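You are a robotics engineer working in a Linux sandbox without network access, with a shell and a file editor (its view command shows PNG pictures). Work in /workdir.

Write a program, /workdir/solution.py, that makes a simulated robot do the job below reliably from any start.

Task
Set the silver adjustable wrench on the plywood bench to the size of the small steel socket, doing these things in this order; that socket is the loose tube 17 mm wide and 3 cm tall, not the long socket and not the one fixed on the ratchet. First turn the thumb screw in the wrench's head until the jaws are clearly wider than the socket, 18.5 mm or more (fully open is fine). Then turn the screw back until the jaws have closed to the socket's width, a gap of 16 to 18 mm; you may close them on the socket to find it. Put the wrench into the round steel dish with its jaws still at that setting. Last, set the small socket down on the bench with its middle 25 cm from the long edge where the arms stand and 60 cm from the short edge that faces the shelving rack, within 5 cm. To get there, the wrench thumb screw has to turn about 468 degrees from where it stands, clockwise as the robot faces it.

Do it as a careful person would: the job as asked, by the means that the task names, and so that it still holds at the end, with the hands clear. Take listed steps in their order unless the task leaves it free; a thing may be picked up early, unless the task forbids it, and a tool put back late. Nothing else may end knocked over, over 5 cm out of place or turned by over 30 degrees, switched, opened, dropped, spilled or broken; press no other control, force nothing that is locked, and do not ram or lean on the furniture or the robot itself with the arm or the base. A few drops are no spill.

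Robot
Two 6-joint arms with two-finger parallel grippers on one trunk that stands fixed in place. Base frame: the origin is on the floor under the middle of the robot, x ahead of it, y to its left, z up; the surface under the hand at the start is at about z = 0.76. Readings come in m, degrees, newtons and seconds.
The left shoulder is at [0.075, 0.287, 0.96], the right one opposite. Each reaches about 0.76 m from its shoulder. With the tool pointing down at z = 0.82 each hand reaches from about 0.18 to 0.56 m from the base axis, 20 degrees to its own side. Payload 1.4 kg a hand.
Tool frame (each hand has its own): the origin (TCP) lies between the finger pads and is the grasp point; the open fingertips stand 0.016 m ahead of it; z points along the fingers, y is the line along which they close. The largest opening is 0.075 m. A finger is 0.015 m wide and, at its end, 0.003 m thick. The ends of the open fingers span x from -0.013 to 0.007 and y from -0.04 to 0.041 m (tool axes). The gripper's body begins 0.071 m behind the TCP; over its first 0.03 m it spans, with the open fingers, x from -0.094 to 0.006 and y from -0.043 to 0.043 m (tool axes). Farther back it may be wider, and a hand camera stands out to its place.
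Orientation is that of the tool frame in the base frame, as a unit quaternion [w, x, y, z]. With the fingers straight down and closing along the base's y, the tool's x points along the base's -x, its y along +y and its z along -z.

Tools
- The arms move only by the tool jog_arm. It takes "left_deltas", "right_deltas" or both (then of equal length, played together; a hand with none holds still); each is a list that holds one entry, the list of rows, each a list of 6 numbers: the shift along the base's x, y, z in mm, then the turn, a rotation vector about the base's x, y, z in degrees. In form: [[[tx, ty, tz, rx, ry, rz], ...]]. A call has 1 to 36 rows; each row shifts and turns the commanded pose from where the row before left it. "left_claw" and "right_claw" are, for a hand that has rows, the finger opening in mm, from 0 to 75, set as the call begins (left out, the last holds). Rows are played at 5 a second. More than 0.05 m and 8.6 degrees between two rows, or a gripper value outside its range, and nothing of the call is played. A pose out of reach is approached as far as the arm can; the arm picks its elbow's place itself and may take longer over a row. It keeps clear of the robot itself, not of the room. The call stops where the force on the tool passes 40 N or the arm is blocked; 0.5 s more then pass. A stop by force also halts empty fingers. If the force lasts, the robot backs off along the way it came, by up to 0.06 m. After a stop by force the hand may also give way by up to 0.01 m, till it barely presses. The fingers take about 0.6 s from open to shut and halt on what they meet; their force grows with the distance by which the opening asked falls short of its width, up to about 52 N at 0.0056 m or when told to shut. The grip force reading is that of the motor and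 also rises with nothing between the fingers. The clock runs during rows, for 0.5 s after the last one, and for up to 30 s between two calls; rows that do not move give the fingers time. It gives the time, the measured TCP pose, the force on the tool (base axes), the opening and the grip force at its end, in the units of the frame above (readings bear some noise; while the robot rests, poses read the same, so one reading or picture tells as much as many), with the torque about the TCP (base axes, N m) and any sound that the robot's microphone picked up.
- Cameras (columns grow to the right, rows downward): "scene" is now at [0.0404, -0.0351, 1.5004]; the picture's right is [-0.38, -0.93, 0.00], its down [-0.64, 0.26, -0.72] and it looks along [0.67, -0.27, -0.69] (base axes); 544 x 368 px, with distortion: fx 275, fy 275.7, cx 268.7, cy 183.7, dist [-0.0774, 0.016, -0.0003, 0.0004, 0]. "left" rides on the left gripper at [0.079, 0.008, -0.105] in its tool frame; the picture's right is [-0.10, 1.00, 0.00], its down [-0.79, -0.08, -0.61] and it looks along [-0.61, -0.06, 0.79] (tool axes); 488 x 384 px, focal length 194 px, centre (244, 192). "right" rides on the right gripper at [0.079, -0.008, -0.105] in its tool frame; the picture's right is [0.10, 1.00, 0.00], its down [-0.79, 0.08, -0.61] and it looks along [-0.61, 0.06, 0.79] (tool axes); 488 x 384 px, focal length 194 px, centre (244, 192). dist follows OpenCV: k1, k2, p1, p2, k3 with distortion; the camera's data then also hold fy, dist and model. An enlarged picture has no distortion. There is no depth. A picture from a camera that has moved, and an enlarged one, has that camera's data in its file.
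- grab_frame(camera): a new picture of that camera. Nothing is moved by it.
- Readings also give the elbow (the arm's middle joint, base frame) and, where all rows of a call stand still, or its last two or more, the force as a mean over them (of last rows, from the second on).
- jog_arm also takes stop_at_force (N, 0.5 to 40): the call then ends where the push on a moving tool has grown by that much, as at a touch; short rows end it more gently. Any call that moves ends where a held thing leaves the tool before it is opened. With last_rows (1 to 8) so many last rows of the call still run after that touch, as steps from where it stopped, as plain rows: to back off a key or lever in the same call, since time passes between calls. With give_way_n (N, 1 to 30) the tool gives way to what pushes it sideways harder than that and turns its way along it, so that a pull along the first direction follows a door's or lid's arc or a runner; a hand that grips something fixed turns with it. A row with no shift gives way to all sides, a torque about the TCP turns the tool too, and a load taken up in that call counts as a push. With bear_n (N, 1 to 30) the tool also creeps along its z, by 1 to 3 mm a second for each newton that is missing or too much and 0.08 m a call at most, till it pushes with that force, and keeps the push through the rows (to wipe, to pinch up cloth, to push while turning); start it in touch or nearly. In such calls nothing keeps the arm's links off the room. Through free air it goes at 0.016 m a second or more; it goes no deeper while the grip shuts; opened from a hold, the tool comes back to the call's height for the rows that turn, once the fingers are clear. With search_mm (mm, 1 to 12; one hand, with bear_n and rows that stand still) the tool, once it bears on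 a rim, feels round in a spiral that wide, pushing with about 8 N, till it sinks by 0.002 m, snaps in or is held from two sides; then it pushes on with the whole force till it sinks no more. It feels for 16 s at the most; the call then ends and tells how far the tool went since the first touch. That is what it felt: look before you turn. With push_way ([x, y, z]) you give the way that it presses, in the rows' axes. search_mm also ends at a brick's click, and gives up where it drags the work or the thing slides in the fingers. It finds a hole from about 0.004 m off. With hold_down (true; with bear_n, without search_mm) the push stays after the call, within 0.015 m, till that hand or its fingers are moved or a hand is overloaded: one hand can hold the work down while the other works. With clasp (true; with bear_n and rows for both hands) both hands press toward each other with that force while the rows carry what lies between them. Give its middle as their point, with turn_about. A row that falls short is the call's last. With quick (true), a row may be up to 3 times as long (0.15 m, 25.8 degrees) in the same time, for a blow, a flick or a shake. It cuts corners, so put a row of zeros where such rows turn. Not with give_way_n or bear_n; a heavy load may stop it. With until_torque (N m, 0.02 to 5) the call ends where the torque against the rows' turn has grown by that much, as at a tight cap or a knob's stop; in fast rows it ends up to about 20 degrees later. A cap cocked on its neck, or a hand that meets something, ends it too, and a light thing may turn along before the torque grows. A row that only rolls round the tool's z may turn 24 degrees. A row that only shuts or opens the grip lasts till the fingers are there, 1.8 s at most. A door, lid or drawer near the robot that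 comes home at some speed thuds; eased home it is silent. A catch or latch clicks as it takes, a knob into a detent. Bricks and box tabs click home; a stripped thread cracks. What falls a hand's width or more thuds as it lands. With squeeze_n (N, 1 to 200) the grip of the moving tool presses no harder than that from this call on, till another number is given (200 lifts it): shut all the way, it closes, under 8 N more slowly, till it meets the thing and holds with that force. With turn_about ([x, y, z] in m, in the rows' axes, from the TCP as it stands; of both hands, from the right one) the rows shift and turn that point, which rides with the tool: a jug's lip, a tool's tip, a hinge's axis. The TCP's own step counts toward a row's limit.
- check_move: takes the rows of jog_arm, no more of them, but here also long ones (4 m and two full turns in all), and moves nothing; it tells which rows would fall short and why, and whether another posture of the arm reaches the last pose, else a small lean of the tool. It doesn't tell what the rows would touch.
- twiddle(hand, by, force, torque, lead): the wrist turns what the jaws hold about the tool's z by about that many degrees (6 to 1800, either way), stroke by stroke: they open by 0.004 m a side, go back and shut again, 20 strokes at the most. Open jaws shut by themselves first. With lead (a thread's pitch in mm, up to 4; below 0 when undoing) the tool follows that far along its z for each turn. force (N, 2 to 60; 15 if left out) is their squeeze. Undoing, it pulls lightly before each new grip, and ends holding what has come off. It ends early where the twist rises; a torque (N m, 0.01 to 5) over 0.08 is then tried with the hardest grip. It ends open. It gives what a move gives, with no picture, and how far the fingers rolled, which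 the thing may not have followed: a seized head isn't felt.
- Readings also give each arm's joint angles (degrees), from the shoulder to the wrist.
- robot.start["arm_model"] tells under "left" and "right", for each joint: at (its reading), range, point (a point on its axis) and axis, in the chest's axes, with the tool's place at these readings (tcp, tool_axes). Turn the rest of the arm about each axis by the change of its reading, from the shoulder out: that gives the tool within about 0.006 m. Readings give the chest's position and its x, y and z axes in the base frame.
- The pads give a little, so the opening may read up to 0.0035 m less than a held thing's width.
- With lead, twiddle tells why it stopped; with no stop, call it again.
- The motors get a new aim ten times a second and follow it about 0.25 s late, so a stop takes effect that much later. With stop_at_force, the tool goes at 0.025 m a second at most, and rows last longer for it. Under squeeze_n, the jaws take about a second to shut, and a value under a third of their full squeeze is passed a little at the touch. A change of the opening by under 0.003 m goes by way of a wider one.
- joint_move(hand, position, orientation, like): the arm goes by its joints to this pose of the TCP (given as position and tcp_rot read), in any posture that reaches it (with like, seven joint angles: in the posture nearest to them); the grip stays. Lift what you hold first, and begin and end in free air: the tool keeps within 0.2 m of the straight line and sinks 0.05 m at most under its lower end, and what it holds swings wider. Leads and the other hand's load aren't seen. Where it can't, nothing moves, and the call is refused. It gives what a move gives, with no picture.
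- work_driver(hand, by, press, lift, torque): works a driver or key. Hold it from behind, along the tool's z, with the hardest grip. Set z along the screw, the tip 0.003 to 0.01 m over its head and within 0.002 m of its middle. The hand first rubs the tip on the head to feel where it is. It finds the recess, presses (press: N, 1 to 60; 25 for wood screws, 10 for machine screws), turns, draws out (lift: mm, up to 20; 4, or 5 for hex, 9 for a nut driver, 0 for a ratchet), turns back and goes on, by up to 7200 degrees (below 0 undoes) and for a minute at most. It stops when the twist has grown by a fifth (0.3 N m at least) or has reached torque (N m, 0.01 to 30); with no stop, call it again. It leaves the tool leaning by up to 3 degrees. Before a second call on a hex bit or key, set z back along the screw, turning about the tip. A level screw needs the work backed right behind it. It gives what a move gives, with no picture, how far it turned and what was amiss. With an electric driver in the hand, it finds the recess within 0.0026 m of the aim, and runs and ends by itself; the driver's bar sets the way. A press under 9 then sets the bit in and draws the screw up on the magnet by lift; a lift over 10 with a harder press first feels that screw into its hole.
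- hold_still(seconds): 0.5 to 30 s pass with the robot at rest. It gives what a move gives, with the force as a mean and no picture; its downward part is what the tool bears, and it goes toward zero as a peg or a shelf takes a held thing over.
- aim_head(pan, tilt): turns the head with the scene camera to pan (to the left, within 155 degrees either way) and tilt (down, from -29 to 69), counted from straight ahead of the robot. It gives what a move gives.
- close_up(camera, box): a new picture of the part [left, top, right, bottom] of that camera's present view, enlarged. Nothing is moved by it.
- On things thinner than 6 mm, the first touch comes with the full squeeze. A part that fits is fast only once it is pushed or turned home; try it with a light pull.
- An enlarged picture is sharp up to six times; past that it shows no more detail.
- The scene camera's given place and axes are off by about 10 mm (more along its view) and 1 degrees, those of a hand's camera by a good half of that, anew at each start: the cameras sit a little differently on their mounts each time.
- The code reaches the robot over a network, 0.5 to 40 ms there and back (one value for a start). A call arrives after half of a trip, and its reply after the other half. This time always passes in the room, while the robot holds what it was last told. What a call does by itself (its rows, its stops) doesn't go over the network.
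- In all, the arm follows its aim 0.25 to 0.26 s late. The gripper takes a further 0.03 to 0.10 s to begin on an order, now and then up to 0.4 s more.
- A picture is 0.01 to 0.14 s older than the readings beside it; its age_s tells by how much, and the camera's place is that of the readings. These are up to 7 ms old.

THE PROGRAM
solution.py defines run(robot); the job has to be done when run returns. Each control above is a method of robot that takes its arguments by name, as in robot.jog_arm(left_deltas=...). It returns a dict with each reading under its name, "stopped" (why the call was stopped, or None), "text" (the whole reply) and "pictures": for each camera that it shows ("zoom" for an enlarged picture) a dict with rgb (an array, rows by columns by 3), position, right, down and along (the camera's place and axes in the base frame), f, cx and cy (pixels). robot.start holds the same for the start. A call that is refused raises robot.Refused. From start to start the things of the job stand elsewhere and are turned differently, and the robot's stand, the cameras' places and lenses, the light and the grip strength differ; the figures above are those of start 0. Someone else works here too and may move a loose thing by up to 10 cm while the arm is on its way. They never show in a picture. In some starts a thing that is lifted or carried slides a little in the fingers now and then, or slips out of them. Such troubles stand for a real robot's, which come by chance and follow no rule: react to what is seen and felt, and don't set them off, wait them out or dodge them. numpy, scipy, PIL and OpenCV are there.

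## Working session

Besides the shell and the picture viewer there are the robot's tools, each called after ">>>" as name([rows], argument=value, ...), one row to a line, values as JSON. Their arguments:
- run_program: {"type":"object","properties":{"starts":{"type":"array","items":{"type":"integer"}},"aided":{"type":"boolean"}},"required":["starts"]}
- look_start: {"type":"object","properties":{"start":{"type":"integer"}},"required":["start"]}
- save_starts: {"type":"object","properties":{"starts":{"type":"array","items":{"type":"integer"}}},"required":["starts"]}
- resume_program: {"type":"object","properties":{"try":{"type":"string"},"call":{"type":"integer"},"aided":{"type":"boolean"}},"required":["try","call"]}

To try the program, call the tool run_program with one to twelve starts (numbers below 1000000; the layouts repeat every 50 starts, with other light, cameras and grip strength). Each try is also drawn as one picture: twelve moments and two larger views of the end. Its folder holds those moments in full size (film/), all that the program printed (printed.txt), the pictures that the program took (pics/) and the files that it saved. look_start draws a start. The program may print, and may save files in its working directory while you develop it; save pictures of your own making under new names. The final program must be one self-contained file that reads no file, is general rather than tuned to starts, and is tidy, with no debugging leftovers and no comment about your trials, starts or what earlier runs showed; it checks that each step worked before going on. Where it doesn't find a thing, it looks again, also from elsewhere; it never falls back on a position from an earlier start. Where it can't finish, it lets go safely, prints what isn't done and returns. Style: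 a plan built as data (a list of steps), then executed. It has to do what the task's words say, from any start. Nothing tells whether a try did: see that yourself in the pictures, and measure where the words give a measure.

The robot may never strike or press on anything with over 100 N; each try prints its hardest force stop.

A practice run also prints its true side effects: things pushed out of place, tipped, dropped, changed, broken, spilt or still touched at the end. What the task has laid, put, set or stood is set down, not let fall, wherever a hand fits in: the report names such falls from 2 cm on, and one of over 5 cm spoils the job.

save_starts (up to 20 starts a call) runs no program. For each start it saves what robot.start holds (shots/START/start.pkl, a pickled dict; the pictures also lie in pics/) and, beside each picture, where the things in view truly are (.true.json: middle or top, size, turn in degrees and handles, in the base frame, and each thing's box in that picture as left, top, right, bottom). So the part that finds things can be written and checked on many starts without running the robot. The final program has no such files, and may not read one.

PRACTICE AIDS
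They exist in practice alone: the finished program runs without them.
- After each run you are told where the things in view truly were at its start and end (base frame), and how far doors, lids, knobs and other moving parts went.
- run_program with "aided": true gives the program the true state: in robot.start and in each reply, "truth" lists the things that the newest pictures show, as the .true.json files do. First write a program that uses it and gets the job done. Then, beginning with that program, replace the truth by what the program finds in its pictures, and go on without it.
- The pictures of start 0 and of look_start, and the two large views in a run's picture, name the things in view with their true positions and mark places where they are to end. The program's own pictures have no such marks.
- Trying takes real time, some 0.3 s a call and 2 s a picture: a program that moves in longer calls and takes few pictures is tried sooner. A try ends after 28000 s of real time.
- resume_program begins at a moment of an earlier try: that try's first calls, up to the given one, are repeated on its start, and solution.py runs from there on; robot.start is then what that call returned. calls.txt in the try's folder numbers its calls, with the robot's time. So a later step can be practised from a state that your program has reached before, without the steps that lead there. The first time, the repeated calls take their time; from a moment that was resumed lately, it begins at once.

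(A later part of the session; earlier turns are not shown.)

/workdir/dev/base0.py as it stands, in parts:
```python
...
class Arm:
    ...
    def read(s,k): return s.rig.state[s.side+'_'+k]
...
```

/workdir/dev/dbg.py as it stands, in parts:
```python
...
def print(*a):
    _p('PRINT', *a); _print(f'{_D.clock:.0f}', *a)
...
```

>>> run_program(starts=[408,436,437,438,439,440,442,444,445,447,448,426], aided=true)

```text
start 408: the program ran to its end; ended at 314 s after 274 calls; force stops 0; side effects: none; picture: runs/026_start408/film.png
truly, at the start (base frame, m): adjustable wrench middle [0.393, -0.025, 0.765], turned -56.0 degrees; steel parts dish middle [0.394, -0.254, 0.781], turned 118.0 degrees; small 7/16 inch socket middle [0.479, -0.037, 0.774], turned -39.0 degrees; plywood bench top top [0.45, 0.01, 0.76], turned -90.0 degrees
truly, at the end (base frame, m): wrench thumb screw middle [0.382, -0.255, 0.785], turned to 1791.0 degrees (shut 0.0, open 2276.0); adjustable wrench middle [0.42, -0.257, 0.794], turned 176.0 degrees; steel parts dish middle [0.394, -0.254, 0.781], turned 118.0 degrees; small 7/16 inch socket middle [0.465, 0.166, 0.774], turned 20.0 degrees; plywood bench top top [0.45, 0.01, 0.76], turned -90.0 degrees; wrench sliding jaw middle [0.364, -0.265, 0.781], slid to 0.0169 (shut 0.0, open 0.022)
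truly, parts that move: wrench thumb screw turns from 0 (shut) to 2276 (open) degrees: 1657.1 at the start, 1657 to 2128.6 on the way, 1791 at the end; wrench sliding jaw slides from 0 (shut) to 22 (open) mm: 15.7 at the start, 15.6 to 20.1 on the way, 16.9 at the end; hose connector release collar slides from 0 (shut) to 4 (open) mm: -0 at the start, -0 to -0 on the way, -0 at the end; ratchet square drive turns from 0 (shut) to 360 (open) degrees: -0 at the start, -0 to -0 on the way, -0 at the end
314 Done.

start 436: the program ran to its end; ended at 327 s after 287 calls; force stops 0; side effects: none; picture: runs/026_start436/film.png
truly, at the start (base frame, m): adjustable wrench middle [0.47, 0.047, 0.765], turned -80.0 degrees; steel parts dish middle [0.49, -0.283, 0.781], turned -154.0 degrees; small 7/16 inch socket middle [0.308, -0.14, 0.774], turned 117.0 degrees; plywood bench top top [0.5, 0.01, 0.76], turned -90.0 degrees
truly, at the end (base frame, m): wrench thumb screw middle [0.474, -0.291, 0.785], turned to 1836.3 degrees (shut 0.0, open 2276.0); adjustable wrench middle [0.512, -0.293, 0.794], turned 176.0 degrees; steel parts dish middle [0.49, -0.283, 0.781], turned -154.0 degrees; small 7/16 inch socket middle [0.493, 0.169, 0.774], turned -134.0 degrees; plywood bench top top [0.5, 0.01, 0.76], turned -90.0 degrees; wrench sliding jaw middle [0.456, -0.302, 0.781], slid to 0.0173 (shut 0.0, open 0.022)
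truly, parts that move: wrench thumb screw turns from 0 (shut) to 2276 (open) degrees: 1657.1 at the start, 1657.1 to 2136.7 on the way, 1836.3 at the end; wrench sliding jaw slides from 0 (shut) to 22 (open) mm: 15.7 at the start, 15.7 to 20.2 on the way, 17.3 at the end; red supply valve lever turns from 0 (shut) to 90 (open) degrees: 0 at the start, 0 to 0 on the way, 0 at the end; hose connector release collar slides from 0 (shut) to 4 (open) mm: -0 at the start, -0 to -0 on the way, -0 at the end
327 Done.

start 437: the program ran to its end; ended at 318 s after 279 calls; force stops 0; side effects: none; picture: runs/026_start437/film.png
truly, at the start (base frame, m): adjustable wrench middle [0.48, 0.128, 0.765], turned -106.0 degrees; steel parts dish middle [0.576, -0.155, 0.781], turned -86.0 degrees; small 7/16 inch socket middle [0.559, 0.041, 0.774], turned -47.0 degrees; plywood bench top top [0.55, 0.01, 0.76], turned -90.0 degrees; wrench sliding jaw middle [0.475, 0.07, 0.766], slid to 0.0157 (shut 0.0, open 0.022)
truly, at the end (base frame, m): adjustable wrench middle [0.602, -0.153, 0.795], turned -165.0 degrees; steel parts dish middle [0.576, -0.155, 0.781], turned -86.0 degrees; small 7/16 inch socket middle [0.568, 0.165, 0.774], turned -3.0 degrees; plywood bench top top [0.55, 0.01, 0.76], turned -90.0 degrees
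truly, parts that move: wrench sliding jaw slides from 0 (shut) to 22 (open) mm: 15.7 at the start, 15.6 to 19.9 on the way, 17.4 at the end; wrench thumb screw turns from 0 (shut) to 2276 (open) degrees: 1657.1 at the start, 1656.8 to 2111.4 on the way, 1844.3 at the end; hose connector release collar slides from 0 (shut) to 4 (open) mm: -0 at the start, -0 to -0 on the way, -0 at the end; red supply valve lever turns from 0 (shut) to 90 (open) degrees: 0 at the start, 0 to 0 on the way, 0 at the end; pipe repair clamp sprung half turns from 0 (shut) to 60 (open) degrees: 16.4 at the start, 16.4 to 16.4 on the way, 16.4 at the end
318 Done.

start 438: the program ran to its end; ended at 330 s after 289 calls; force stops 0; side effects: none; picture: runs/026_start438/film.png
truly, at the start (base frame, m): wrench thumb screw middle [0.404, 0.08, 0.765], turned to 1657.1 degrees (shut 0.0, open 2276.0); adjustable wrench middle [0.376, 0.107, 0.765], turned -46.0 degrees; steel parts dish middle [0.48, -0.171, 0.781], turned -67.0 degrees; small 7/16 inch socket middle [0.278, 0.01, 0.774], turned -120.0 degrees; plywood bench top top [0.45, 0.06, 0.76], turned -90.0 degrees; wrench sliding jaw middle [0.424, 0.074, 0.766], slid to 0.0157 (shut 0.0, open 0.022)
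truly, at the end (base frame, m): wrench thumb screw middle [0.465, -0.17, 0.785], turned to 1814.4 degrees (shut 0.0, open 2276.0); adjustable wrench middle [0.503, -0.168, 0.794], turned -178.0 degrees; steel parts dish middle [0.48, -0.171, 0.781], turned -67.0 degrees; small 7/16 inch socket middle [0.455, 0.206, 0.774], turned -120.0 degrees; plywood bench top top [0.45, 0.06, 0.76], turned -90.0 degrees; spare repair clamp sprung half middle [0.325, -0.881, 0.99], turned to 16.4 degrees (shut 0.0, open 60.0)
truly, parts that move: wrench thumb screw turns from 0 (shut) to 2276 (open) degrees: 1657.1 at the start, 1656 to 2138.4 on the way, 1814.4 at the end; wrench sliding jaw slides from 0 (shut) to 22 (open) mm: 15.7 at the start, 15.6 to 20.2 on the way, 17.1 at the end; hose connector release collar slides from 0 (shut) to 4 (open) mm: -0 at the start, -0 to -0 on the way, -0 at the end; red supply valve lever turns from 0 (shut) to 90 (open) degrees: 0 at the start, 0 to 0 on the way, 0 at the end; ratchet square drive turns from 0 (shut) to 360 (open) degrees: -0 at the start, -0 to -0 on the way, -0 at the end; spare repair clamp sprung half turns from 0 (shut) to 60 (open) degrees: 16.4 at the start, 16.4 to 16.4 on the way, 16.4 at the end
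330 Done.

start 439: the program ran to its end; ended at 292 s after 258 calls; force stops 0; side effects: none; picture: runs/026_start439/film.png
truly, at the start (base frame, m): adjustable wrench middle [0.47, 0.052, 0.765], turned -66.0 degrees; steel parts dish middle [0.611, -0.183, 0.781], turned 135.0 degrees; small 7/16 inch socket middle [0.42, -0.075, 0.774], turned -89.0 degrees; plywood bench top top [0.55, 0.01, 0.76], turned -90.0 degrees
truly, at the end (base frame, m): adjustable wrench middle [0.633, -0.184, 0.794], turned -172.0 degrees; steel parts dish middle [0.611, -0.183, 0.781], turned 135.0 degrees; small 7/16 inch socket middle [0.555, 0.173, 0.774], turned -88.0 degrees; plywood bench top top [0.55, 0.01, 0.76], turned -90.0 degrees
truly, parts that move: wrench thumb screw turns from 0 (shut) to 2276 (open) degrees: 1657.1 at the start, 1657.1 to 2059.7 on the way, 1803.1 at the end; wrench sliding jaw slides from 0 (shut) to 22 (open) mm: 15.7 at the start, 15.6 to 19.5 on the way, 17 at the end; hose connector release collar slides from 0 (shut) to 4 (open) mm: -0 at the start, -0 to -0 on the way, -0 at the end; red supply valve lever turns from 0 (shut) to 90 (open) degrees: 0 at the start, 0 to 0 on the way, 0 at the end
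292 Done.

start 440: the program ran to its end; ended at 288 s after 247 calls; force stops 0; side effects: none; picture: runs/026_start440/film.png
truly, at the start (base frame, m): wrench thumb screw middle [0.295, -0.02, 0.765], turned to 1657.1 degrees (shut 0.0, open 2276.0); adjustable wrench middle [0.295, 0.019, 0.765], turned -92.0 degrees; steel parts dish middle [0.511, -0.151, 0.781], turned -157.0 degrees; small 7/16 inch socket middle [0.261, -0.117, 0.774], turned -117.0 degrees; plywood bench top top [0.45, 0.01, 0.76], turned -90.0 degrees; wrench sliding jaw middle [0.305, -0.038, 0.766], slid to 0.0157 (shut 0.0, open 0.022)
truly, at the end (base frame, m): wrench thumb screw middle [0.47, -0.223, 0.785], turned to 1814.8 degrees (shut 0.0, open 2276.0); adjustable wrench middle [0.508, -0.222, 0.794], turned -179.0 degrees; steel parts dish middle [0.488, -0.217, 0.781], turned -164.0 degrees; small 7/16 inch socket middle [0.475, 0.165, 0.774], turned -119.0 degrees; plywood bench top top [0.45, 0.01, 0.76], turned -90.0 degrees; wrench sliding jaw middle [0.454, -0.236, 0.781], slid to 0.0171 (shut 0.0, open 0.022)
truly, parts that move: wrench thumb screw turns from 0 (shut) to 2276 (open) degrees: 1657.1 at the start, 1657.1 to 2104.5 on the way, 1814.8 at the end; wrench sliding jaw slides from 0 (shut) to 22 (open) mm: 15.7 at the start, 15.6 to 19.9 on the way, 17.1 at the end; hose connector release collar slides from 0 (shut) to 4 (open) mm: -0 at the start, -0 to -0 on the way, -0 at the end; red supply valve lever turns from 0 (shut) to 90 (open) degrees: 0 at the start, 0 to 0 on the way, 0 at the end; pipe repair clamp sprung half turns from 0 (shut) to 60 (open) degrees: 16.4 at the start, 16.4 to 16.4 on the way, 16.4 at the end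; ratchet square drive turns from 0 (shut) to 360 (open) degrees: -0 at the start, -0 to -0 on the way, -0 at the end
288 Done.

start 442: the program ran to its end; ended at 304 s after 260 calls; force stops 0; side effects: none; picture: runs/026_start442/film.png
truly, at the start (base frame, m): adjustable wrench middle [0.5, -0.045, 0.765], turned -90.0 degrees; steel parts dish middle [0.395, -0.327, 0.781], turned -2.0 degrees; small 7/16 inch socket middle [0.436, 0.0, 0.774], turned -168.0 degrees; plywood bench top top [0.5, -0.04, 0.76], turned -90.0 degrees; wrench sliding jaw middle [0.511, -0.102, 0.766], slid to 0.0157 (shut 0.0, open 0.022)
truly, at the end (base frame, m): wrench thumb screw middle [0.379, -0.329, 0.785], turned to 1803.5 degrees (shut 0.0, open 2276.0); adjustable wrench middle [0.417, -0.33, 0.794], turned 178.0 degrees; steel parts dish middle [0.395, -0.327, 0.781], turned -2.0 degrees; small 7/16 inch socket middle [0.52, 0.12, 0.774], turned 26.0 degrees; plywood bench top top [0.5, -0.04, 0.76], turned -90.0 degrees; wrench sliding jaw middle [0.362, -0.34, 0.781], slid to 0.017 (shut 0.0, open 0.022)
truly, parts that move: wrench sliding jaw slides from 0 (shut) to 22 (open) mm: 15.7 at the start, 15.6 to 20.1 on the way, 17 at the end; wrench thumb screw turns from 0 (shut) to 2276 (open) degrees: 1657.1 at the start, 1656.6 to 2125.4 on the way, 1803.5 at the end; hose connector release collar slides from 0 (shut) to 4 (open) mm: -0 at the start, -0 to -0 on the way, -0 at the end; pipe repair clamp sprung half turns from 0 (shut) to 60 (open) degrees: 16.4 at the start, 16.4 to 16.4 on the way, 16.4 at the end
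304 Done.

start 444: the program ran to its end; ended at 307 s after 274 calls; force stops 0; side effects: none; picture: runs/026_start444/film.png
truly, at the start (base frame, m): wrench thumb screw middle [0.343, 0.046, 0.765], turned to 1657.1 degrees (shut 0.0, open 2276.0); adjustable wrench middle [0.343, 0.085, 0.765], turned -92.0 degrees; steel parts dish middle [0.371, -0.203, 0.781], turned 123.0 degrees; small 7/16 inch socket middle [0.448, -0.051, 0.774], turned 4.0 degrees; plywood bench top top [0.5, 0.01, 0.76], turned -90.0 degrees; wrench sliding jaw middle [0.353, 0.028, 0.766], slid to 0.0157 (shut 0.0, open 0.022)
truly, at the end (base frame, m): wrench thumb screw middle [0.357, -0.207, 0.785], turned to 1808.4 degrees (shut 0.0, open 2276.0); adjustable wrench middle [0.395, -0.207, 0.794], turned 179.0 degrees; steel parts dish middle [0.371, -0.203, 0.781], turned 123.0 degrees; small 7/16 inch socket middle [0.513, 0.16, 0.774], turned 77.0 degrees; plywood bench top top [0.5, 0.01, 0.76], turned -90.0 degrees; wrench sliding jaw middle [0.34, -0.219, 0.781], slid to 0.0171 (shut 0.0, open 0.022)
truly, parts that move: wrench thumb screw turns from 0 (shut) to 2276 (open) degrees: 1657.1 at the start, 1657.1 to 2158.7 on the way, 1808.4 at the end; wrench sliding jaw slides from 0 (shut) to 22 (open) mm: 15.7 at the start, 15.6 to 20.4 on the way, 17.1 at the end; ratchet square drive turns from 0 (shut) to 360 (open) degrees: -0 at the start, -0 to -0 on the way, -0 at the end
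307 Done.

start 445: the program ran to its end; ended at 316 s after 281 calls; force stops 0; side effects: none; picture: runs/026_start445/film.png
truly, at the start (base frame, m): wrench thumb screw middle [0.341, 0.018, 0.765], turned to 1657.1 degrees (shut 0.0, open 2276.0); adjustable wrench middle [0.357, 0.053, 0.765], turned -116.0 degrees; steel parts dish middle [0.534, -0.168, 0.781], turned 15.0 degrees; small 7/16 inch socket middle [0.335, -0.148, 0.774], turned 179.0 degrees; plywood bench top top [0.5, -0.04, 0.76], turned -90.0 degrees; wrench sliding jaw middle [0.342, -0.003, 0.766], slid to 0.0157 (shut 0.0, open 0.022)
truly, at the end (base frame, m): wrench thumb screw middle [0.519, -0.171, 0.785], turned to 1819.0 degrees (shut 0.0, open 2276.0); adjustable wrench middle [0.557, -0.172, 0.794], turned 178.0 degrees; steel parts dish middle [0.534, -0.168, 0.781], turned 15.0 degrees; small 7/16 inch socket middle [0.517, 0.119, 0.774], turned -92.0 degrees; plywood bench top top [0.5, -0.04, 0.76], turned -90.0 degrees
truly, parts that move: wrench thumb screw turns from 0 (shut) to 2276 (open) degrees: 1657.1 at the start, 1657 to 2132.7 on the way, 1819 at the end; wrench sliding jaw slides from 0 (shut) to 22 (open) mm: 15.7 at the start, 15.6 to 20.1 on the way, 17.2 at the end; hose connector release collar slides from 0 (shut) to 4 (open) mm: -0 at the start, -0 to -0 on the way, -0 at the end; red supply valve lever turns from 0 (shut) to 90 (open) degrees: 0 at the start, 0 to 0 on the way, 0 at the end; ratchet square drive turns from 0 (shut) to 360 (open) degrees: -0 at the start, -0 to -0 on the way, -0 at the end
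316 Done.

start 447: the program ran to its end; ended at 309 s after 270 calls; force stops 0; side effects: none; picture: runs/026_start447/film.png
truly, at the start (base frame, m): adjustable wrench middle [0.473, 0.121, 0.765], turned -74.0 degrees; steel parts dish middle [0.572, -0.112, 0.781], turned -104.0 degrees; small 7/16 inch socket middle [0.378, -0.016, 0.774], turned 83.0 degrees; plywood bench top top [0.5, 0.01, 0.76], turned -90.0 degrees
truly, at the end (base frame, m): wrench thumb screw middle [0.559, -0.117, 0.785], turned to 1840.9 degrees (shut 0.0, open 2276.0); adjustable wrench middle [0.595, -0.106, 0.794], turned -165.0 degrees; steel parts dish middle [0.572, -0.112, 0.781], turned -103.0 degrees; small 7/16 inch socket middle [0.517, 0.164, 0.774], turned 156.0 degrees; plywood bench top top [0.5, 0.01, 0.76], turned -90.0 degrees
truly, parts that move: wrench thumb screw turns from 0 (shut) to 2276 (open) degrees: 1657.1 at the start, 1657 to 2147.3 on the way, 1840.9 at the end; wrench sliding jaw slides from 0 (shut) to 22 (open) mm: 15.7 at the start, 15.6 to 20.3 on the way, 17.4 at the end; hose connector release collar slides from 0 (shut) to 4 (open) mm: -0 at the start, -0 to -0 on the way, -0 at the end; red supply valve lever turns from 0 (shut) to 90 (open) degrees: 0 at the start, 0 to 0 on the way, 0 at the end; ratchet square drive turns from 0 (shut) to 360 (open) degrees: -0 at the start, -0 to -0 on the way, -0 at the end; pipe repair clamp sprung half turns from 0 (shut) to 60 (open) degrees: 16.4 at the start, 16.4 to 16.4 on the way, 16.4 at the end
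309 Done.

start 448: the program ran to its end; ended at 319 s after 273 calls; force stops 0; side effects: none; picture: runs/026_start448/film.png
truly, at the start (base frame, m): adjustable wrench middle [0.491, -0.081, 0.765], turned -74.0 degrees; steel parts dish middle [0.484, -0.274, 0.781], turned -13.0 degrees; small 7/16 inch socket middle [0.306, -0.122, 0.774], turned 14.0 degrees; plywood bench top top [0.5, -0.04, 0.76], turned -90.0 degrees; wrench sliding jaw middle [0.518, -0.132, 0.766], slid to 0.0157 (shut 0.0, open 0.022)
truly, at the end (base frame, m): wrench thumb screw middle [0.469, -0.274, 0.785], turned to 1761.6 degrees (shut 0.0, open 2276.0); adjustable wrench middle [0.507, -0.274, 0.794], turned 178.0 degrees; steel parts dish middle [0.484, -0.274, 0.781], turned -13.0 degrees; small 7/16 inch socket middle [0.523, 0.116, 0.774], turned -138.0 degrees; plywood bench top top [0.5, -0.04, 0.76], turned -90.0 degrees; wrench sliding jaw middle [0.451, -0.284, 0.781], slid to 0.0166 (shut 0.0, open 0.022)
truly, parts that move: wrench sliding jaw slides from 0 (shut) to 22 (open) mm: 15.7 at the start, 15.6 to 20.2 on the way, 16.6 at the end; wrench thumb screw turns from 0 (shut) to 2276 (open) degrees: 1657.1 at the start, 1657 to 2135.5 on the way, 1761.6 at the end; hose connector release collar slides from 0 (shut) to 4 (open) mm: -0 at the start, -0 to -0 on the way, -0 at the end; red supply valve lever turns from 0 (shut) to 90 (open) degrees: 0 at the start, 0 to 0 on the way, 0 at the end; pipe repair clamp sprung half turns from 0 (shut) to 60 (open) degrees: 16.4 at the start, 16.4 to 16.4 on the way, 16.4 at the end
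319 Done.

start 426: the program ran to its end; ended at 272 s after 247 calls; force stops 0; side effects: none; picture: runs/026_start426/film.png
truly, at the start (base frame, m): wrench thumb screw middle [0.338, 0.027, 0.765], turned to 1657.1 degrees (shut 0.0, open 2276.0); adjustable wrench middle [0.375, 0.039, 0.765], turned -163.0 degrees; steel parts dish middle [0.475, -0.217, 0.781], turned 89.0 degrees; small 7/16 inch socket middle [0.482, -0.026, 0.774], turned -142.0 degrees; plywood bench top top [0.45, 0.01, 0.76], turned -90.0 degrees; wrench sliding jaw middle [0.323, 0.011, 0.766], slid to 0.0157 (shut 0.0, open 0.022)
truly, at the end (base frame, m): wrench thumb screw middle [0.458, -0.221, 0.785], turned to 1836.1 degrees (shut 0.0, open 2276.0); adjustable wrench middle [0.496, -0.223, 0.794], turned 175.0 degrees; steel parts dish middle [0.475, -0.217, 0.781], turned 89.0 degrees; small 7/16 inch socket middle [0.459, 0.167, 0.774], turned -96.0 degrees; plywood bench top top [0.45, 0.01, 0.76], turned -90.0 degrees; wrench sliding jaw middle [0.44, -0.231, 0.781], slid to 0.0173 (shut 0.0, open 0.022)
truly, parts that move: wrench thumb screw turns from 0 (shut) to 2276 (open) degrees: 1657.1 at the start, 1657.1 to 2190.9 on the way, 1836.1 at the end; wrench sliding jaw slides from 0 (shut) to 22 (open) mm: 15.7 at the start, 15.6 to 20.7 on the way, 17.3 at the end; hose connector release collar slides from 0 (shut) to 4 (open) mm: -0 at the start, -0 to -0 on the way, -0 at the end; red supply valve lever turns from 0 (shut) to 90 (open) degrees: 0 at the start, 0 to 0 on the way, 0 at the end
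272 Done.
```

```bash
cd /workdir; grep -h "placed" runs/02[456]*/log.txt | sed 's/.*judged//' | tr -d '[]' | python3 -c "
import sys,numpy as np
A=np.array([l.replace('true','').split() for l in sys.stdin],float); d=A[:,2:]-A[:,:2]
print(len(A),'judged max',np.hypot(*A[:,:2].T).max().round(),'true max',np.hypot(*A[:,2:].T).max().round(),'true-judged mean',d.mean(0).round(1),'std',d.std(0).round(1),'max',np.hypot(*d.T).max().round())"
grep -h "straddle" runs/02[456]*/log.txt | grep -c "NOT"; grep -h "straddle off" runs/02[456]*/log.txt | sed 's/.*off//' | tr -d '[]' | awk '{printf "%.0f,%.0f ",$1,$2} END{print ""}'; grep -h "NOT FOUND" runs/02[456]*/log.txt | awk '{print $3,$4}' | sort | uniq -c; grep -h ">>" runs/02[456]*/log.txt | cut -c1-150 | head -5; cat dev/gaps.sh; dev/gaps.sh '02[56]_*' | tail -8
```

```text
32 judged max 24.0 true max 27.0 true-judged mean [-6.   2.3] std [2.4 3.4] max 26.0
2
-7,6 0,2 -8,7 -1,5 -6,6 -2,4 -6,2 4,1 -3,5 -1,2 -7,2 -2,-2 1,6 -7,8 -6,1 -5,4 3,-3 -5,5 0,1 -3,7 -4,3 1,0 -6,6 -2,3 -3,7 3,0 -8,6 -2,1 -3,2 -3,5 -6,1 -2,1 -6,4 -2,0 -6,4 -2,3 -1,5 -1,12 1,4 -6,6 -2,2 -4,2 -5,2 -3,0 -3,-1 -5,6 4,-2 -3,8 2,-0 -4,5 -3,0 -2,-1 
      4 look socket
     21 scan dish
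    192 scan fallen
      2 scan socket
      1 scan wrench
      2 straddle socket
for f in runs/$1/log.txt; do echo -n "$(echo $f | sed 's/.*start//; s/\/.*//') "; grep inspect $f | grep gap | awk '{e=$(NF-2)-$NF; s+=e; n++; if(n==1||e<a)a=e; if(n==1||e>b)b=e} END{if(n)printf "n %d err %+.2f (%+.2f %+.2f) end meas %.2f true %.2f", n, s/n, a, b, $(NF-2), $NF; print ""}'; donebash: dev/gaps.sh: Permission denied
```

```bash
cd /workdir; grep "placed" runs/02[456]*/log.txt | sed 's/runs.//; s/.log.txt.*judged//' | tr -d '[]' | awk '{d=sqrt(($5-$2)^2+($6-$3)^2); if (d>11) print}'; bash dev/gaps.sh '02[56]_*' | awk '{print $1,$5,$6,$7,$12}' | tr '\n' ';'; echo; grep -B3 -A2 "scan socket NOT\|scan wrench NOT" runs/02[56]*/log.txt | cut -c1-150 | head -24
```

```text
026_start436 -10.6 -21.4 true -27.  -1.
411 +0.01 (-0.15 +0.16) 17.09;416 -0.16 (-0.37 +0.02) 17.19;418 -0.05 (-0.13 +0.00) 16.78;423 -0.23 (-0.35 -0.10) 17.45;424 -0.24 (-0.45 -0.10) 17.19;425 -0.14 (-0.32 +0.10) 16.95;427 -0.24 (-0.33 -0.11) 17.39;428 -0.20 (-0.36 +0.01) 17.29;429 -0.10 (-0.27 +0.07) 17.20;430 +0.27 (+0.05 +0.50) 16.53;432 -0.07 (-0.24 +0.07) 16.93;434 -0.09 (-0.27 +0.07) 16.75;408 -0.14 (-0.30 -0.04) 16.91;426 -0.38 (-0.66 -0.18) 17.34;436 -0.22 (-0.50 -0.06) 17.34;437 -0.17 (-0.33 +0.02) 17.42;438 -0.21 (-0.39 -0.05) 17.14;439 +0.19 (-0.06 +0.34) 17.03;440 -0.07 (-0.15 +0.07) 17.14;442 -0.14 (-0.29 -0.04) 17.03;444 -0.34 (-0.70 -0.12) 17.08;445 -0.07 (-0.19 +0.05) 17.18;447 -0.34 (-0.64 -0.16) 17.39;448 -0.15 (-0.37 +0.03) 16.64;
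runs/025_start430/log.txt- 282.2 #247 scan fallen socket NOT FOUND 1.00 0.34
runs/025_start430/log.txt- 282.2 #248 scan dish 1.00 0.96 [ 402.9 -147.5  759.9] err [-19.1 -11.5  -0.1] 
runs/025_start430/log.txt- 282.2 #249 detail 0.0614
runs/025_start430/log.txt: 282.2 #249 scan socket NOT FOUND 0.90 0.77
runs/025_start430/log.txt- 282.2 #250 scan socket 1.00 1.00 [365.4  59.5 760. ] err [-13.6 -10.5   0. ] 
runs/025_start430/log.txt- 282.2 #250 scan fallen socket NOT FOUND 1.00 0.33
--
runs/025_start434/log.txt-   5.2 #6 fingers right True [ 3.9 -2.5  9.9]
runs/025_start434/log.txt-  16.9 #13 scan dish 1.00 1.00 [ 446.  -193.1  760.7] err [ 0.  10.9  0.7] 
runs/025_start434/log.txt-  16.9 #13 scan wrench 1.00 0.98 [306.3  24.2 760.3] err [-1.2 10.5  0.3] yaw 1.5 gap 16.10 true 15.65
runs/025_start434/log.txt:  16.9 #13 scan socket NOT FOUND 0.75 1.00
runs/025_start434/log.txt-  16.9 #14 scan socket 1.00 1.00 [256.7 -65.8 760. ] err [-0.3 10.2  0. ] 
runs/025_start434/log.txt-  16.9 #14 scan fallen socket NOT FOUND 1.00 0.39
```

```bash
cd /workdir; cat dev/build.sh; bash dev/build.sh final; wc -l solution.py; python -c "import ast;ast.parse(open('solution.py').read())"; sed -n 1,420p solution.py
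```

```text
#!/bin/bash
cd /workdir
cat dev/src/[a-y]_*.py > solution.py
[ "$1" = final ] || sed "/^#EXP/r dev/exp_$1.py" dev/dbg.py >> solution.py
python3 -m py_compile solution.py && wc -l solution.py
1160 solution.py
1160 solution.py
"""Set the adjustable wrench to the small socket's size, stow it in the dish, place the socket.

The wrench lies flat on the bench while a shut fingertip rolls its thumb screw, stroke by
stroke; the hand camera measures the gap between the jaws after each stroke.
Lengths are in m and angles in degrees; poses are 4 x 4 matrices in the base frame.
"""
from collections import namedtuple

import cv2
import numpy as np
from scipy.spatial.transform import Rotation

MM = 0.001
BENCH_Z = 0.76


class Setback(Exception):
    """Something did not go as meant; the step may be tried again after a new look."""


# ---------------------------------------------------------------- geometry

def frame(at=(0, 0, 0), yaw=0.0, pitch=0.0, roll=0.0):
    pose = np.eye(4)
    pose[:3, :3] = Rotation.from_euler("ZYX", [yaw, pitch, roll], degrees=True).as_matrix()
    pose[:3, 3] = at
    return pose


def transform(pose, points):
    """Points given in a pose's frame (or in each of many poses), in the frame outside it."""
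    return np.asarray(points) @ np.swapaxes(pose[..., :3, :3], -1, -2) + (
        pose[:3, 3] if pose.ndim == 2 else pose[..., None, :3, 3])


def raised(pose, height):
    return frame((0, 0, height)) @ pose


def backed(tool, distance):
    """A tool pose drawn back along its fingers."""
    return tool @ frame((0, 0, -distance))


def bearing(vector):
    return np.degrees(np.arctan2(vector[1], vector[0]))


def level(pose):
    return frame(pose[:3, 3], bearing(pose[:3, 0]))


def apart(a, b):
    """Distance between two poses along the bench."""
    return np.linalg.norm(a[:2, 3] - b[:2, 3])


def turn_between(a, b):
    return Rotation.from_matrix(b[:3, :3] @ a[:3, :3].T).as_rotvec(degrees=True)


def pieces(corners, step):
    """A polyline cut into short directed pieces: N x 2 x 3."""
    cuts = [np.linspace(a, b, max(1, round(np.linalg.norm(b - a) / step)) + 1)
            for a, b in zip(corners[:-1], corners[1:])]
    return np.concatenate([np.stack([cut[:-1], cut[1:]], 1) for cut in cuts])


def circle(radius, height, count=48):
    angle = np.linspace(0, 2 * np.pi, count + 1)
    return np.stack([radius * np.cos(angle), radius * np.sin(angle), np.full(count + 1, height)], 1)


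def grid(half, step, height):
    """A level square of points about the origin: rows x columns x 3."""
    xs, ys = np.meshgrid(*[np.arange(-half, half, step)] * 2)
    return np.dstack([xs, ys, np.full_like(xs, height)])


def widened(points, margin):
    return (points[:, None] + circle(margin, 0, 8)).reshape(-1, 3)


# ---------------------------------------------------------------- shapes of the things

# Top face of the wrench. Its frame stands on the bench under the thumb screw, with x along
# the screw toward the sliding jaw and y toward the handle. The sliding jaw is drawn shut.
WRENCH_BODY = MM * np.array([
    (14.1, -13.3, 10.6), (14.7, -8.2, 10.8), (10.9, -5.3, 9.4), (9.0, -0.7, 8.8), (8.5, 4.4, 8.5),
    (10.1, 11.7, 8.0), (13.1, 18.5, 7.4), (30.1, 55.6, 7.3), (48.6, 95.0, 7.1), (49.2, 99.8, 7.4),
    (45.4, 105.3, 7.3), (39.2, 106.4, 7.1), (33.9, 102.9, 7.3), (14.0, 54.5, 7.9), (-0.7, 21.9, 8.4),
    (-4.3, 15.0, 8.9), (-7.4, 10.0, 9.0), (-13.6, 4.7, 9.0), (-22.8, -0.9, 8.9), (-25.6, -3.7, 9.6),
    (-29.0, -8.5, 10.9), (-29.9, -13.3, 10.6), (-29.1, -18.6, 10.1), (-26.5, -24.1, 9.5),
    (-21.4, -30.0, 8.6), (-18.9, -30.4, 8.1), (-18.5, -15.4, 10.5), (-16.7, -13.5, 11.3),
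    (-4.0, -13.4, 11.0)])
WRENCH_JAW = MM * np.array([
    (-18.8, -14.8, 11.2), (-18.9, -31.0, 8.7), (-16.6, -30.9, 8.3), (-12.1, -26.3, 9.0),
    (-8.3, -20.0, 9.8), (-6.8, -14.7, 10.3)])
HANDLE = frame((-2.3 * MM, 1.0 * MM, 0), yaw=66)    # x runs along the handle toward its tail
WRENCH_TAIL = 0.113                                 # along the handle, from the screw
SCREW_CREST = frame((2 * MM, 0, 10 * MM))
USUAL_GAP = 0.017

SOCKET_RADIUS, SOCKET_HEIGHT = 0.0085, 0.028
# On a socket that lies along x, only the upper quarter of its side mirrors the sky and not the bench.
SOCKET_LYING = np.array([(end * SOCKET_HEIGHT / 2, end * SOCKET_RADIUS * np.sin(angle),
                          SOCKET_RADIUS * (1 + np.cos(angle)))
                         for end in (1, -1, 1) for angle in np.radians([-45, -22, 0, 22, 45])])[:11]
DISH_RADIUS, DISH_HEIGHT, DISH_FLOOR = 0.074, 0.042, 0.012
BENCH_DEPTH, BENCH_LENGTH = 0.76, 1.52

# outline: counter-clockwise from above; jaw: the part that slides along x by the gap;
# grain: the size of detail that a search has to resolve; turns: whether its yaw shows.
Shape = namedtuple("Shape", "outline jaw grain turns")
SHAPES = {
    "dish": Shape(circle(DISH_RADIUS, DISH_HEIGHT), None, 3 * MM, False),
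    "wrench": Shape(WRENCH_BODY, WRENCH_JAW, 1.5 * MM, True),
    "socket": Shape(circle(SOCKET_RADIUS, SOCKET_HEIGHT), None, 1 * MM, False),
    "fallen socket": Shape(SOCKET_LYING, None, 1 * MM, True),
}
SOCKETS = ("socket", "fallen socket")
# The bench's frame lies in the corner between the arms' long edge and the rack's short edge,
# which is on the left; x runs away from the arms, so the top covers negative y.
BENCH = Shape(np.array([(0, 0, 0), (0, -BENCH_LENGTH, 0), (BENCH_DEPTH, -BENCH_LENGTH, 0),
                        (BENCH_DEPTH, 0, 0), (0, 0, 0)], float), None, 20 * MM, True)

# One finger in the tool frame, y counted outward from behind its pad: front edge and rear edge.
PAD = 0.6 * MM
FINGER_FRONT = MM * np.array([(6.3, 0, 16), (6.3, 1.8, 16), (7.3, 6.1, -11.9), (7.9, 17.5, -40),
                              (8, 24, -55)])
FINGER_REAR = MM * np.array([(-60, 0, -58), (-37.6, 0, -25), (-9.6, 0, 16)])
PALM = MM * np.array([(8, -45, -60), (8, 45, -60), (-94, 45, -71), (-94, -45, -71), (8, -45, -60)])
CAMERA_EDGE = MM * np.array([(100, -32, -90), (100, 32, -90)])
FINGERTIP = frame((-1 * MM, 0, 16 * MM))


def finger(points, opening, side):
    return (points + [0, opening / 2 + PAD, 0]) * [1, side, 1]


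def finger_outline(opening):
    """The fingers' edges that the hand camera sees against the bench."""
    edges = [pieces(FINGER_FRONT[:2], 0.6 * MM), pieces(FINGER_FRONT[1:4], 2 * MM)]
    if opening > 0.03:
        edges.append(pieces(FINGER_REAR[1:], 3 * MM))
    return np.concatenate([finger(np.concatenate(edges), opening, side)[:, ::-side]
                           for side in (1, -1)])


def hand_points(opening):
    """Points on the parts of the hand that come nearest to things on the bench."""
    rim = pieces(np.r_[FINGER_REAR, FINGER_FRONT], 8 * MM)[:, 0]
    return np.concatenate([finger(rim, opening, 1), finger(rim, opening, -1),
                           pieces(PALM, 0.025)[:, 0], pieces(CAMERA_EDGE, 0.016)[:, 0]])


# ---------------------------------------------------------------- vision

Sighting = namedtuple("Sighting", "pose gap share")
Fit = namedtuple("Fit", "values on_edge seen")
# The share of an outline that has to show, and the share of that which has to lie on edges.
Proof = namedtuple("Proof", "seen on_edge")
STRICT, FAIR, LENIENT = Proof(0.85, 0.8), Proof(0.45, 0.7), Proof(0.45, 0.6)
BLOOM = 0.5     # pixels by which an edge shows outside its true place


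def sample(image, pixels):
    pixels = np.clip(pixels, -9, 9999).astype(np.float32)
    return cv2.remap(image, pixels[..., 0], pixels[..., 1], cv2.INTER_LINEAR)


def smoothed(image):
    return cv2.GaussianBlur(image, (0, 0), 1.0)


class View:
    """A picture with its camera. Steel is bluer than plywood in sun and shade alike."""

    def __init__(self, picture, correction=np.eye(4)):
        self.camera = np.eye(4)
        self.camera[:3] = np.array([picture[k] for k in ("right", "down", "along", "position")]).T
        self.camera = correction @ self.camera
        self.focal = np.array([picture["f"], picture.get("fy", picture["f"])])
        self.centre = np.array([picture["cx"], picture["cy"]]) - 0.5
        self.distortion = picture.get("dist", (0, 0))
        rgb = picture["rgb"].astype(np.float32) + 12
        warm, blue = rgb[..., :2].mean(2), rgb[..., 2]
        self.steel = smoothed(np.log(blue / warm))
        self.wood = np.clip(smoothed(warm - blue) / 200, 0, 1)
        self.dark = -np.sqrt(smoothed(warm)) / 12
        self.clear = np.ones_like(warm)

    def project(self, points):
        local = (np.asarray(points) - self.camera[:3, 3]) @ self.camera[:3, :3]
        ray = local[..., :2] / np.maximum(local[..., 2:], 1e-3)
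        square = np.minimum((ray ** 2).sum(-1, keepdims=True), 2.5)
        bend = 1 + self.distortion[0] * square + self.distortion[1] * square ** 2
        return self.centre + self.focal * ray * bend

    def scale(self, point):
        """Pixels to the metre at that point."""
        return self.focal[0] / np.linalg.norm(point - self.camera[:3, 3])

    def box_around(self, points):
        """A box of the picture's own shape, inside the picture, that holds these points."""
        size, pixels = np.array(self.clear.shape[::-1]), self.project(points)
        low, high = np.clip(pixels.min(0), 0, size), np.clip(pixels.max(0), 0, size)
        span = size * np.clip(((high - low) / size).max(), 1 / 6, 1)
        corner = np.clip((low + high - span) / 2, 0, size - span)
        return [int(round(edge)) for edge in (*corner, *(corner + span))]

    def hull(self, points):
        return cv2.convexHull(np.clip(self.project(points), -5000, 5000).round().astype(np.int32))

    def hide(self, points, margin):
        """Leave out the part of the picture that these points span."""
        hull = self.hull(points)
        cv2.fillConvexPoly(self.clear, hull, 0)
        cv2.polylines(self.clear, [hull], True, 0, 1 + int(2 * margin * self.scale(points[0])))

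    def hide_hand(self, tool, opening):
        for side in (1, -1):
            for part in (np.r_[FINGER_REAR, FINGER_FRONT[:3]], np.r_[FINGER_REAR[:1], FINGER_FRONT[2:]]):
                self.hide(transform(tool, finger(part, opening, side)), 1 * MM)
        self.hide(transform(tool, PALM), 1 * MM)

    def hide_beyond(self, bench, depth):
        """Leave out all but the bench's top, from its front edge to that depth."""
        columns, rows = np.meshgrid(*[np.arange(size) for size in self.clear.shape[::-1]])
        camera = np.linalg.inv(bench) @ self.camera
        rays = np.dstack([(np.dstack([columns, rows]) - self.centre) / self.focal,
                          np.ones_like(rows)]) @ camera[:3, :3].T
        spots = camera[:2, 3] + rays[..., :2] * camera[2, 3] / np.maximum(-rays[..., 2:], 1e-6)
        self.clear[((spots < [-0.01, -BENCH_LENGTH]) | (spots > [depth, 0])).any(2)] = 0


def find_edges(view, image, middle, outward, reach):
    """For each point: how far out the image drops most, how clearly, and whether it shows."""
    steps, half = np.linspace(-reach, reach, 25), max(1.0, reach / 8)
    line = middle[:, None] + steps[:, None] * outward[:, None]
    inner, outer = line - half * outward[:, None], line + half * outward[:, None]
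    seen = np.minimum(sample(view.clear, inner), sample(view.clear, outer)).min(1) > 0.99
    drop = np.maximum(sample(image, inner) - sample(image, outer), 0)
    best = (drop * (1 - 0.5 * (steps / reach) ** 2)).argmax(1)
    peak = drop[np.arange(len(middle)), best]
    weight = np.maximum(drop - 0.6 * peak[:, None], 0) * (abs(steps - steps[best, None]) <= 2 * half)
    offset = (weight * steps).sum(1) / (weight.sum(1) + 1e-9) - BLOOM
    return offset, np.minimum(peak / 0.12, 1) * seen, seen


def fit_outline(view, image, outline, guess, spread, reaches):
    """Vary the values of outline(values) until it lies on edges of the image.

    The values are held near guess by their spread; reaches are the search widths in pixels.
    """
    guess, spread = np.array(guess, float), np.array(spread, float)
    change, unit = np.zeros(len(guess)), np.eye(len(guess))
    for reach in reaches:
        ends = view.project(outline(guess + change * spread))
        middle, along = ends.mean(1), ends[:, 1] - ends[:, 0]
        outward = along[:, ::-1] * [-1, 1] / (np.linalg.norm(along, axis=1, keepdims=True) + 1e-9)
        offset, clarity, seen = find_edges(view, image, middle, outward, reach)
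        nudged = [view.project(outline(guess + (change + 0.01 * d) * spread)).mean(1) for d in unit]
        slope = 100 * ((np.array(nudged) - middle) * outward).sum(2)
        step = np.zeros(len(guess))
        for softness in reach / np.array([1, 2, 4, 4]):
            weight = (clarity / (1 + ((offset - step @ slope) / softness) ** 2) / (reach / 3)) ** 2
            step = np.linalg.solve((slope * weight) @ slope.T + unit, slope @ (weight * offset) - change)
        change += step
    return Fit(guess + change * spread, (abs(offset - step @ slope) < reach / 2) & (clarity > 0.4), seen)


def share(fit):
    """Which share of the outline's visible pieces lie on an edge."""
    return fit.on_edge.sum() / max(fit.seen.sum(), 1)


def search(view, image, shape, near, reach, yaws):
    """The pose, shifted and turned from near in its own plane, where the shape stands out most."""
    faces = [shape.outline] + ([] if shape.jaw is None else [shape.jaw + [USUAL_GAP, 0, 0]])
    corners, grain = np.concatenate(faces), shape.grain
    low = corners[:, :2].min(0) - 5 * grain
    size = np.ceil((corners[:, :2].max(0) + 5 * grain - low) / grain).astype(int)
    stencil = np.zeros(size[::-1], np.uint8)
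    cv2.fillPoly(stencil, [((face[:, :2] - low) / grain * 16).round().astype(np.int32)
                           for face in faces], 255, cv2.LINE_AA, 4)
    stencil = (stencil - stencil.mean()).astype(np.float32) / 255

    half = reach + np.linalg.norm(corners, axis=1).max() + 8 * grain
    pixels = view.project(transform(near, grid(half, grain, corners[:, 2].mean())))
    shown = sample(view.clear, pixels) > 0.99
    if not shown.any():
        return None
    plan = sample(image, pixels)
    plan = np.clip((plan - np.percentile(plan[shown], 35)) * shown, 0, 0.3).astype(np.float32)
    best, pose = 0, None
    for yaw in yaws:
        turn = frame(yaw=yaw)[:2, :2]
        window = cv2.warpAffine(plan, np.c_[turn, (half + turn @ (low - reach)) / grain],
                                (size + int(2 * reach / grain)).tolist(),
                                flags=cv2.WARP_INVERSE_MAP | cv2.INTER_LINEAR)
        _, score, _, at = cv2.minMaxLoc(cv2.matchTemplate(window, stencil, cv2.TM_CCORR))
        if score > best:
            best, pose = score, near @ frame((*turn @ (np.array(at) * grain - reach), 0), yaw)
    return pose


def locate(view, name, near, reach, yaw_reach=180, height_doubt=6 * MM, heights=(0,), proof=FAIR):
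    """Where that thing is in the view, near the given pose; None if it isn't clearly there.

    The search is made at each of the heights over near.
    """
    shape = SHAPES[name]
    yaws = np.arange(-yaw_reach, yaw_reach + 1, 3) if shape.turns else np.zeros(1)
    fixed = pieces(shape.outline, shape.grain)
    edges = fixed if shape.jaw is None else np.r_[fixed, pieces(shape.jaw, 0.7 * MM)]
    on_jaw = np.arange(len(edges)) >= len(fixed)
    outward = np.cross(edges[:, 1] - edges[:, 0], [0, 0, 1])[:, None]
    outward /= np.linalg.norm(outward, axis=2, keepdims=True)
    reaches = np.array([4, 4, 3, 3, 2, 2, 1.5, 1.5, 1, 1]) * min(shape.grain / 1.3, 2 * MM)

    def refine(rough, first_gap):
        """Rounded edges look wider or narrower with the light, so the outline may swell."""
        def outline(values):
            gap, swell = values[6:]
            return transform(rough @ frame(values[:3], *values[3:6]),
                             edges + on_jaw[:, None, None] * [gap, 0, 0] + swell * outward)

        fit = fit_outline(view, view.steel, outline, [0, 0, 0, 0, 0, 0, first_gap, 0],
                          [0.01, 0.01, height_doubt, 6, 3, 3, 0.003, 0.3 * MM],
                          np.maximum(reaches * view.scale(rough[:3, 3]), 2))
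        return fit, rough @ frame(fit.values[:3], *fit.values[3:6])

    roughs = [search(view, view.steel, shape, raised(near, height), reach, yaws) for height in heights]
    found = [refine(rough, gap) for rough in roughs if rough is not None
             for gap in ((USUAL_GAP, 0.020, 0.013, 0.009) if on_jaw.any() else (0,))]
    if not found:
        return None
    fit, pose = max(found, key=lambda pair: pair[0].on_edge.sum())
    if fit.seen.mean() < proof.seen or share(fit) < proof.on_edge:
        return None
    if not shape.turns:
        rim = [0, 0, shape.outline[0, 2]]
        pose = frame(transform(pose, rim) - rim, bearing(near[:3, 0]))
    jaw_shows = fit.on_edge[on_jaw].sum() > 0.55 * on_jaw.sum()
    return Sighting(pose, fit.values[6] if jaw_shows else None, share(fit))


def detail_in_dish(view, dish):
    """How much fine detail shows on the dish's floor, which is smooth when it is empty."""
    points = grid(0.05, 1 * MM, DISH_FLOOR)
    floor = sample(view.dark, view.project(transform(dish, points)))
    middle = np.linalg.norm(points[..., :2], axis=2) < 0.038
    return np.percentile(abs(floor - cv2.medianBlur(floor, 5))[middle], 95)


def locate_bench(view):
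    """The bench's pose as that view has it, or None."""
    middle = frame((BENCH_DEPTH / 2, -BENCH_LENGTH / 2, 0))
    shape = BENCH._replace(outline=BENCH.outline - middle[:3, 3])
    rough = search(view, view.wood, shape, frame((0.6, 0, BENCH_Z)), 0.4, np.arange(-60, 61, 2))
    if rough is None:
        return None
    edges = pieces(shape.outline, 0.01)
    fit = fit_outline(view, view.wood, lambda v: transform(rough @ frame(v[:3], *v[3:]), edges),
                      np.zeros(6), [0.03, 0.03, 0.015, 2, 1, 1], [12, 12, 8, 8, 5, 5, 3, 3])
    if fit.on_edge.mean() < 0.4:
        return None
    return rough @ frame(fit.values[:3], *fit.values[3:]) @ np.linalg.inv(middle)


def locate_fingers(view, tool, opening):
    """Where the view shows the fingers, as a pose in the tool's frame; or None."""
    edges = finger_outline(opening)
    across = tool[:3, :3].T @ view.camera[:3, :2]
    reaches = np.array([4, 3, 2, 1.5, 1, 1, 0.7, 0.7]) * MM * view.scale(tool[:3, 3])
    fits = [fit_outline(view, view.dark, lambda v: transform(tool @ frame(v[:3], *v[3:]), edges),
                        [*across @ (x, y), 0, 0, 0], [0.008, 0.008, 0.008, 1, 1, 1], reaches)
            for x in np.linspace(-0.01, 0.01, 5) for y in np.linspace(-0.01, 0.01, 5)]
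    fit = max(fits, key=lambda fit: fit.on_edge.sum())
    if fit.seen.mean() < 0.5 or share(fit) < 0.8:
        return None
    return frame(fit.values[:3], *fit.values[3:])


# ---------------------------------------------------------------- arms

SHOULDER_OUT, UPPER_ARM, FOREARM, ELBOW_KINK, HAND_LINK = 0.020, 0.264, 0.2522, 13.76, 0.0739
WRIST_TO_TCP = np.array([0.044, 0, 0.1664])
# Swing, shoulder, elbow, wrist up and down, wrist sideways, roll.
JOINT_LOW = np.array([-140, -85, 33, -85, -85, -115])
JOINT_HIGH = np.array([140, 115, 170, 85, 85, 115])
JOINT_EASE = np.array([20, 20, 22, 10, 10, 20])     # a joint is at ease this far from its limits
OPEN, SHUT = 0.040, 0.0


class Arm:
    """One arm with its hand camera. Its joints stick, so moves are checked against the readings."""

    def __init__(self, robot, side):
        self.robot, self.side, self.reading = robot, side, robot.start
        points = np.array(robot.start["arm_model"][side]["point"]) + robot.start["chest position"]
        self.base = np.array([*points[0, :2], points[1, 2]])
        self.aim = self.pose
        self.resting_view = View(robot.start["pictures"][side])
        self.stated_mount = self.mount = np.linalg.inv(self.pose) @ self.resting_view.camera
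        self.parked = False
        self.load = None            # the name of what it holds, and the leg that puts it back
        self.sag = 0                # how much lower the loaded hand is than it reads
        self.lag = np.zeros(3)      # how far the tool trails its aim when it comes down

    @property
    def pose(self):
        pose = frame(self.reading[self.side + "_position"])
        pose[:3, :3] = Rotation.from_quat(np.roll(self.reading[self.side + "_tcp_rot"], -1)).as_matrix()
        return pose

    @property
    def opening(self):
        return self.reading[self.side + "_opening"]
```

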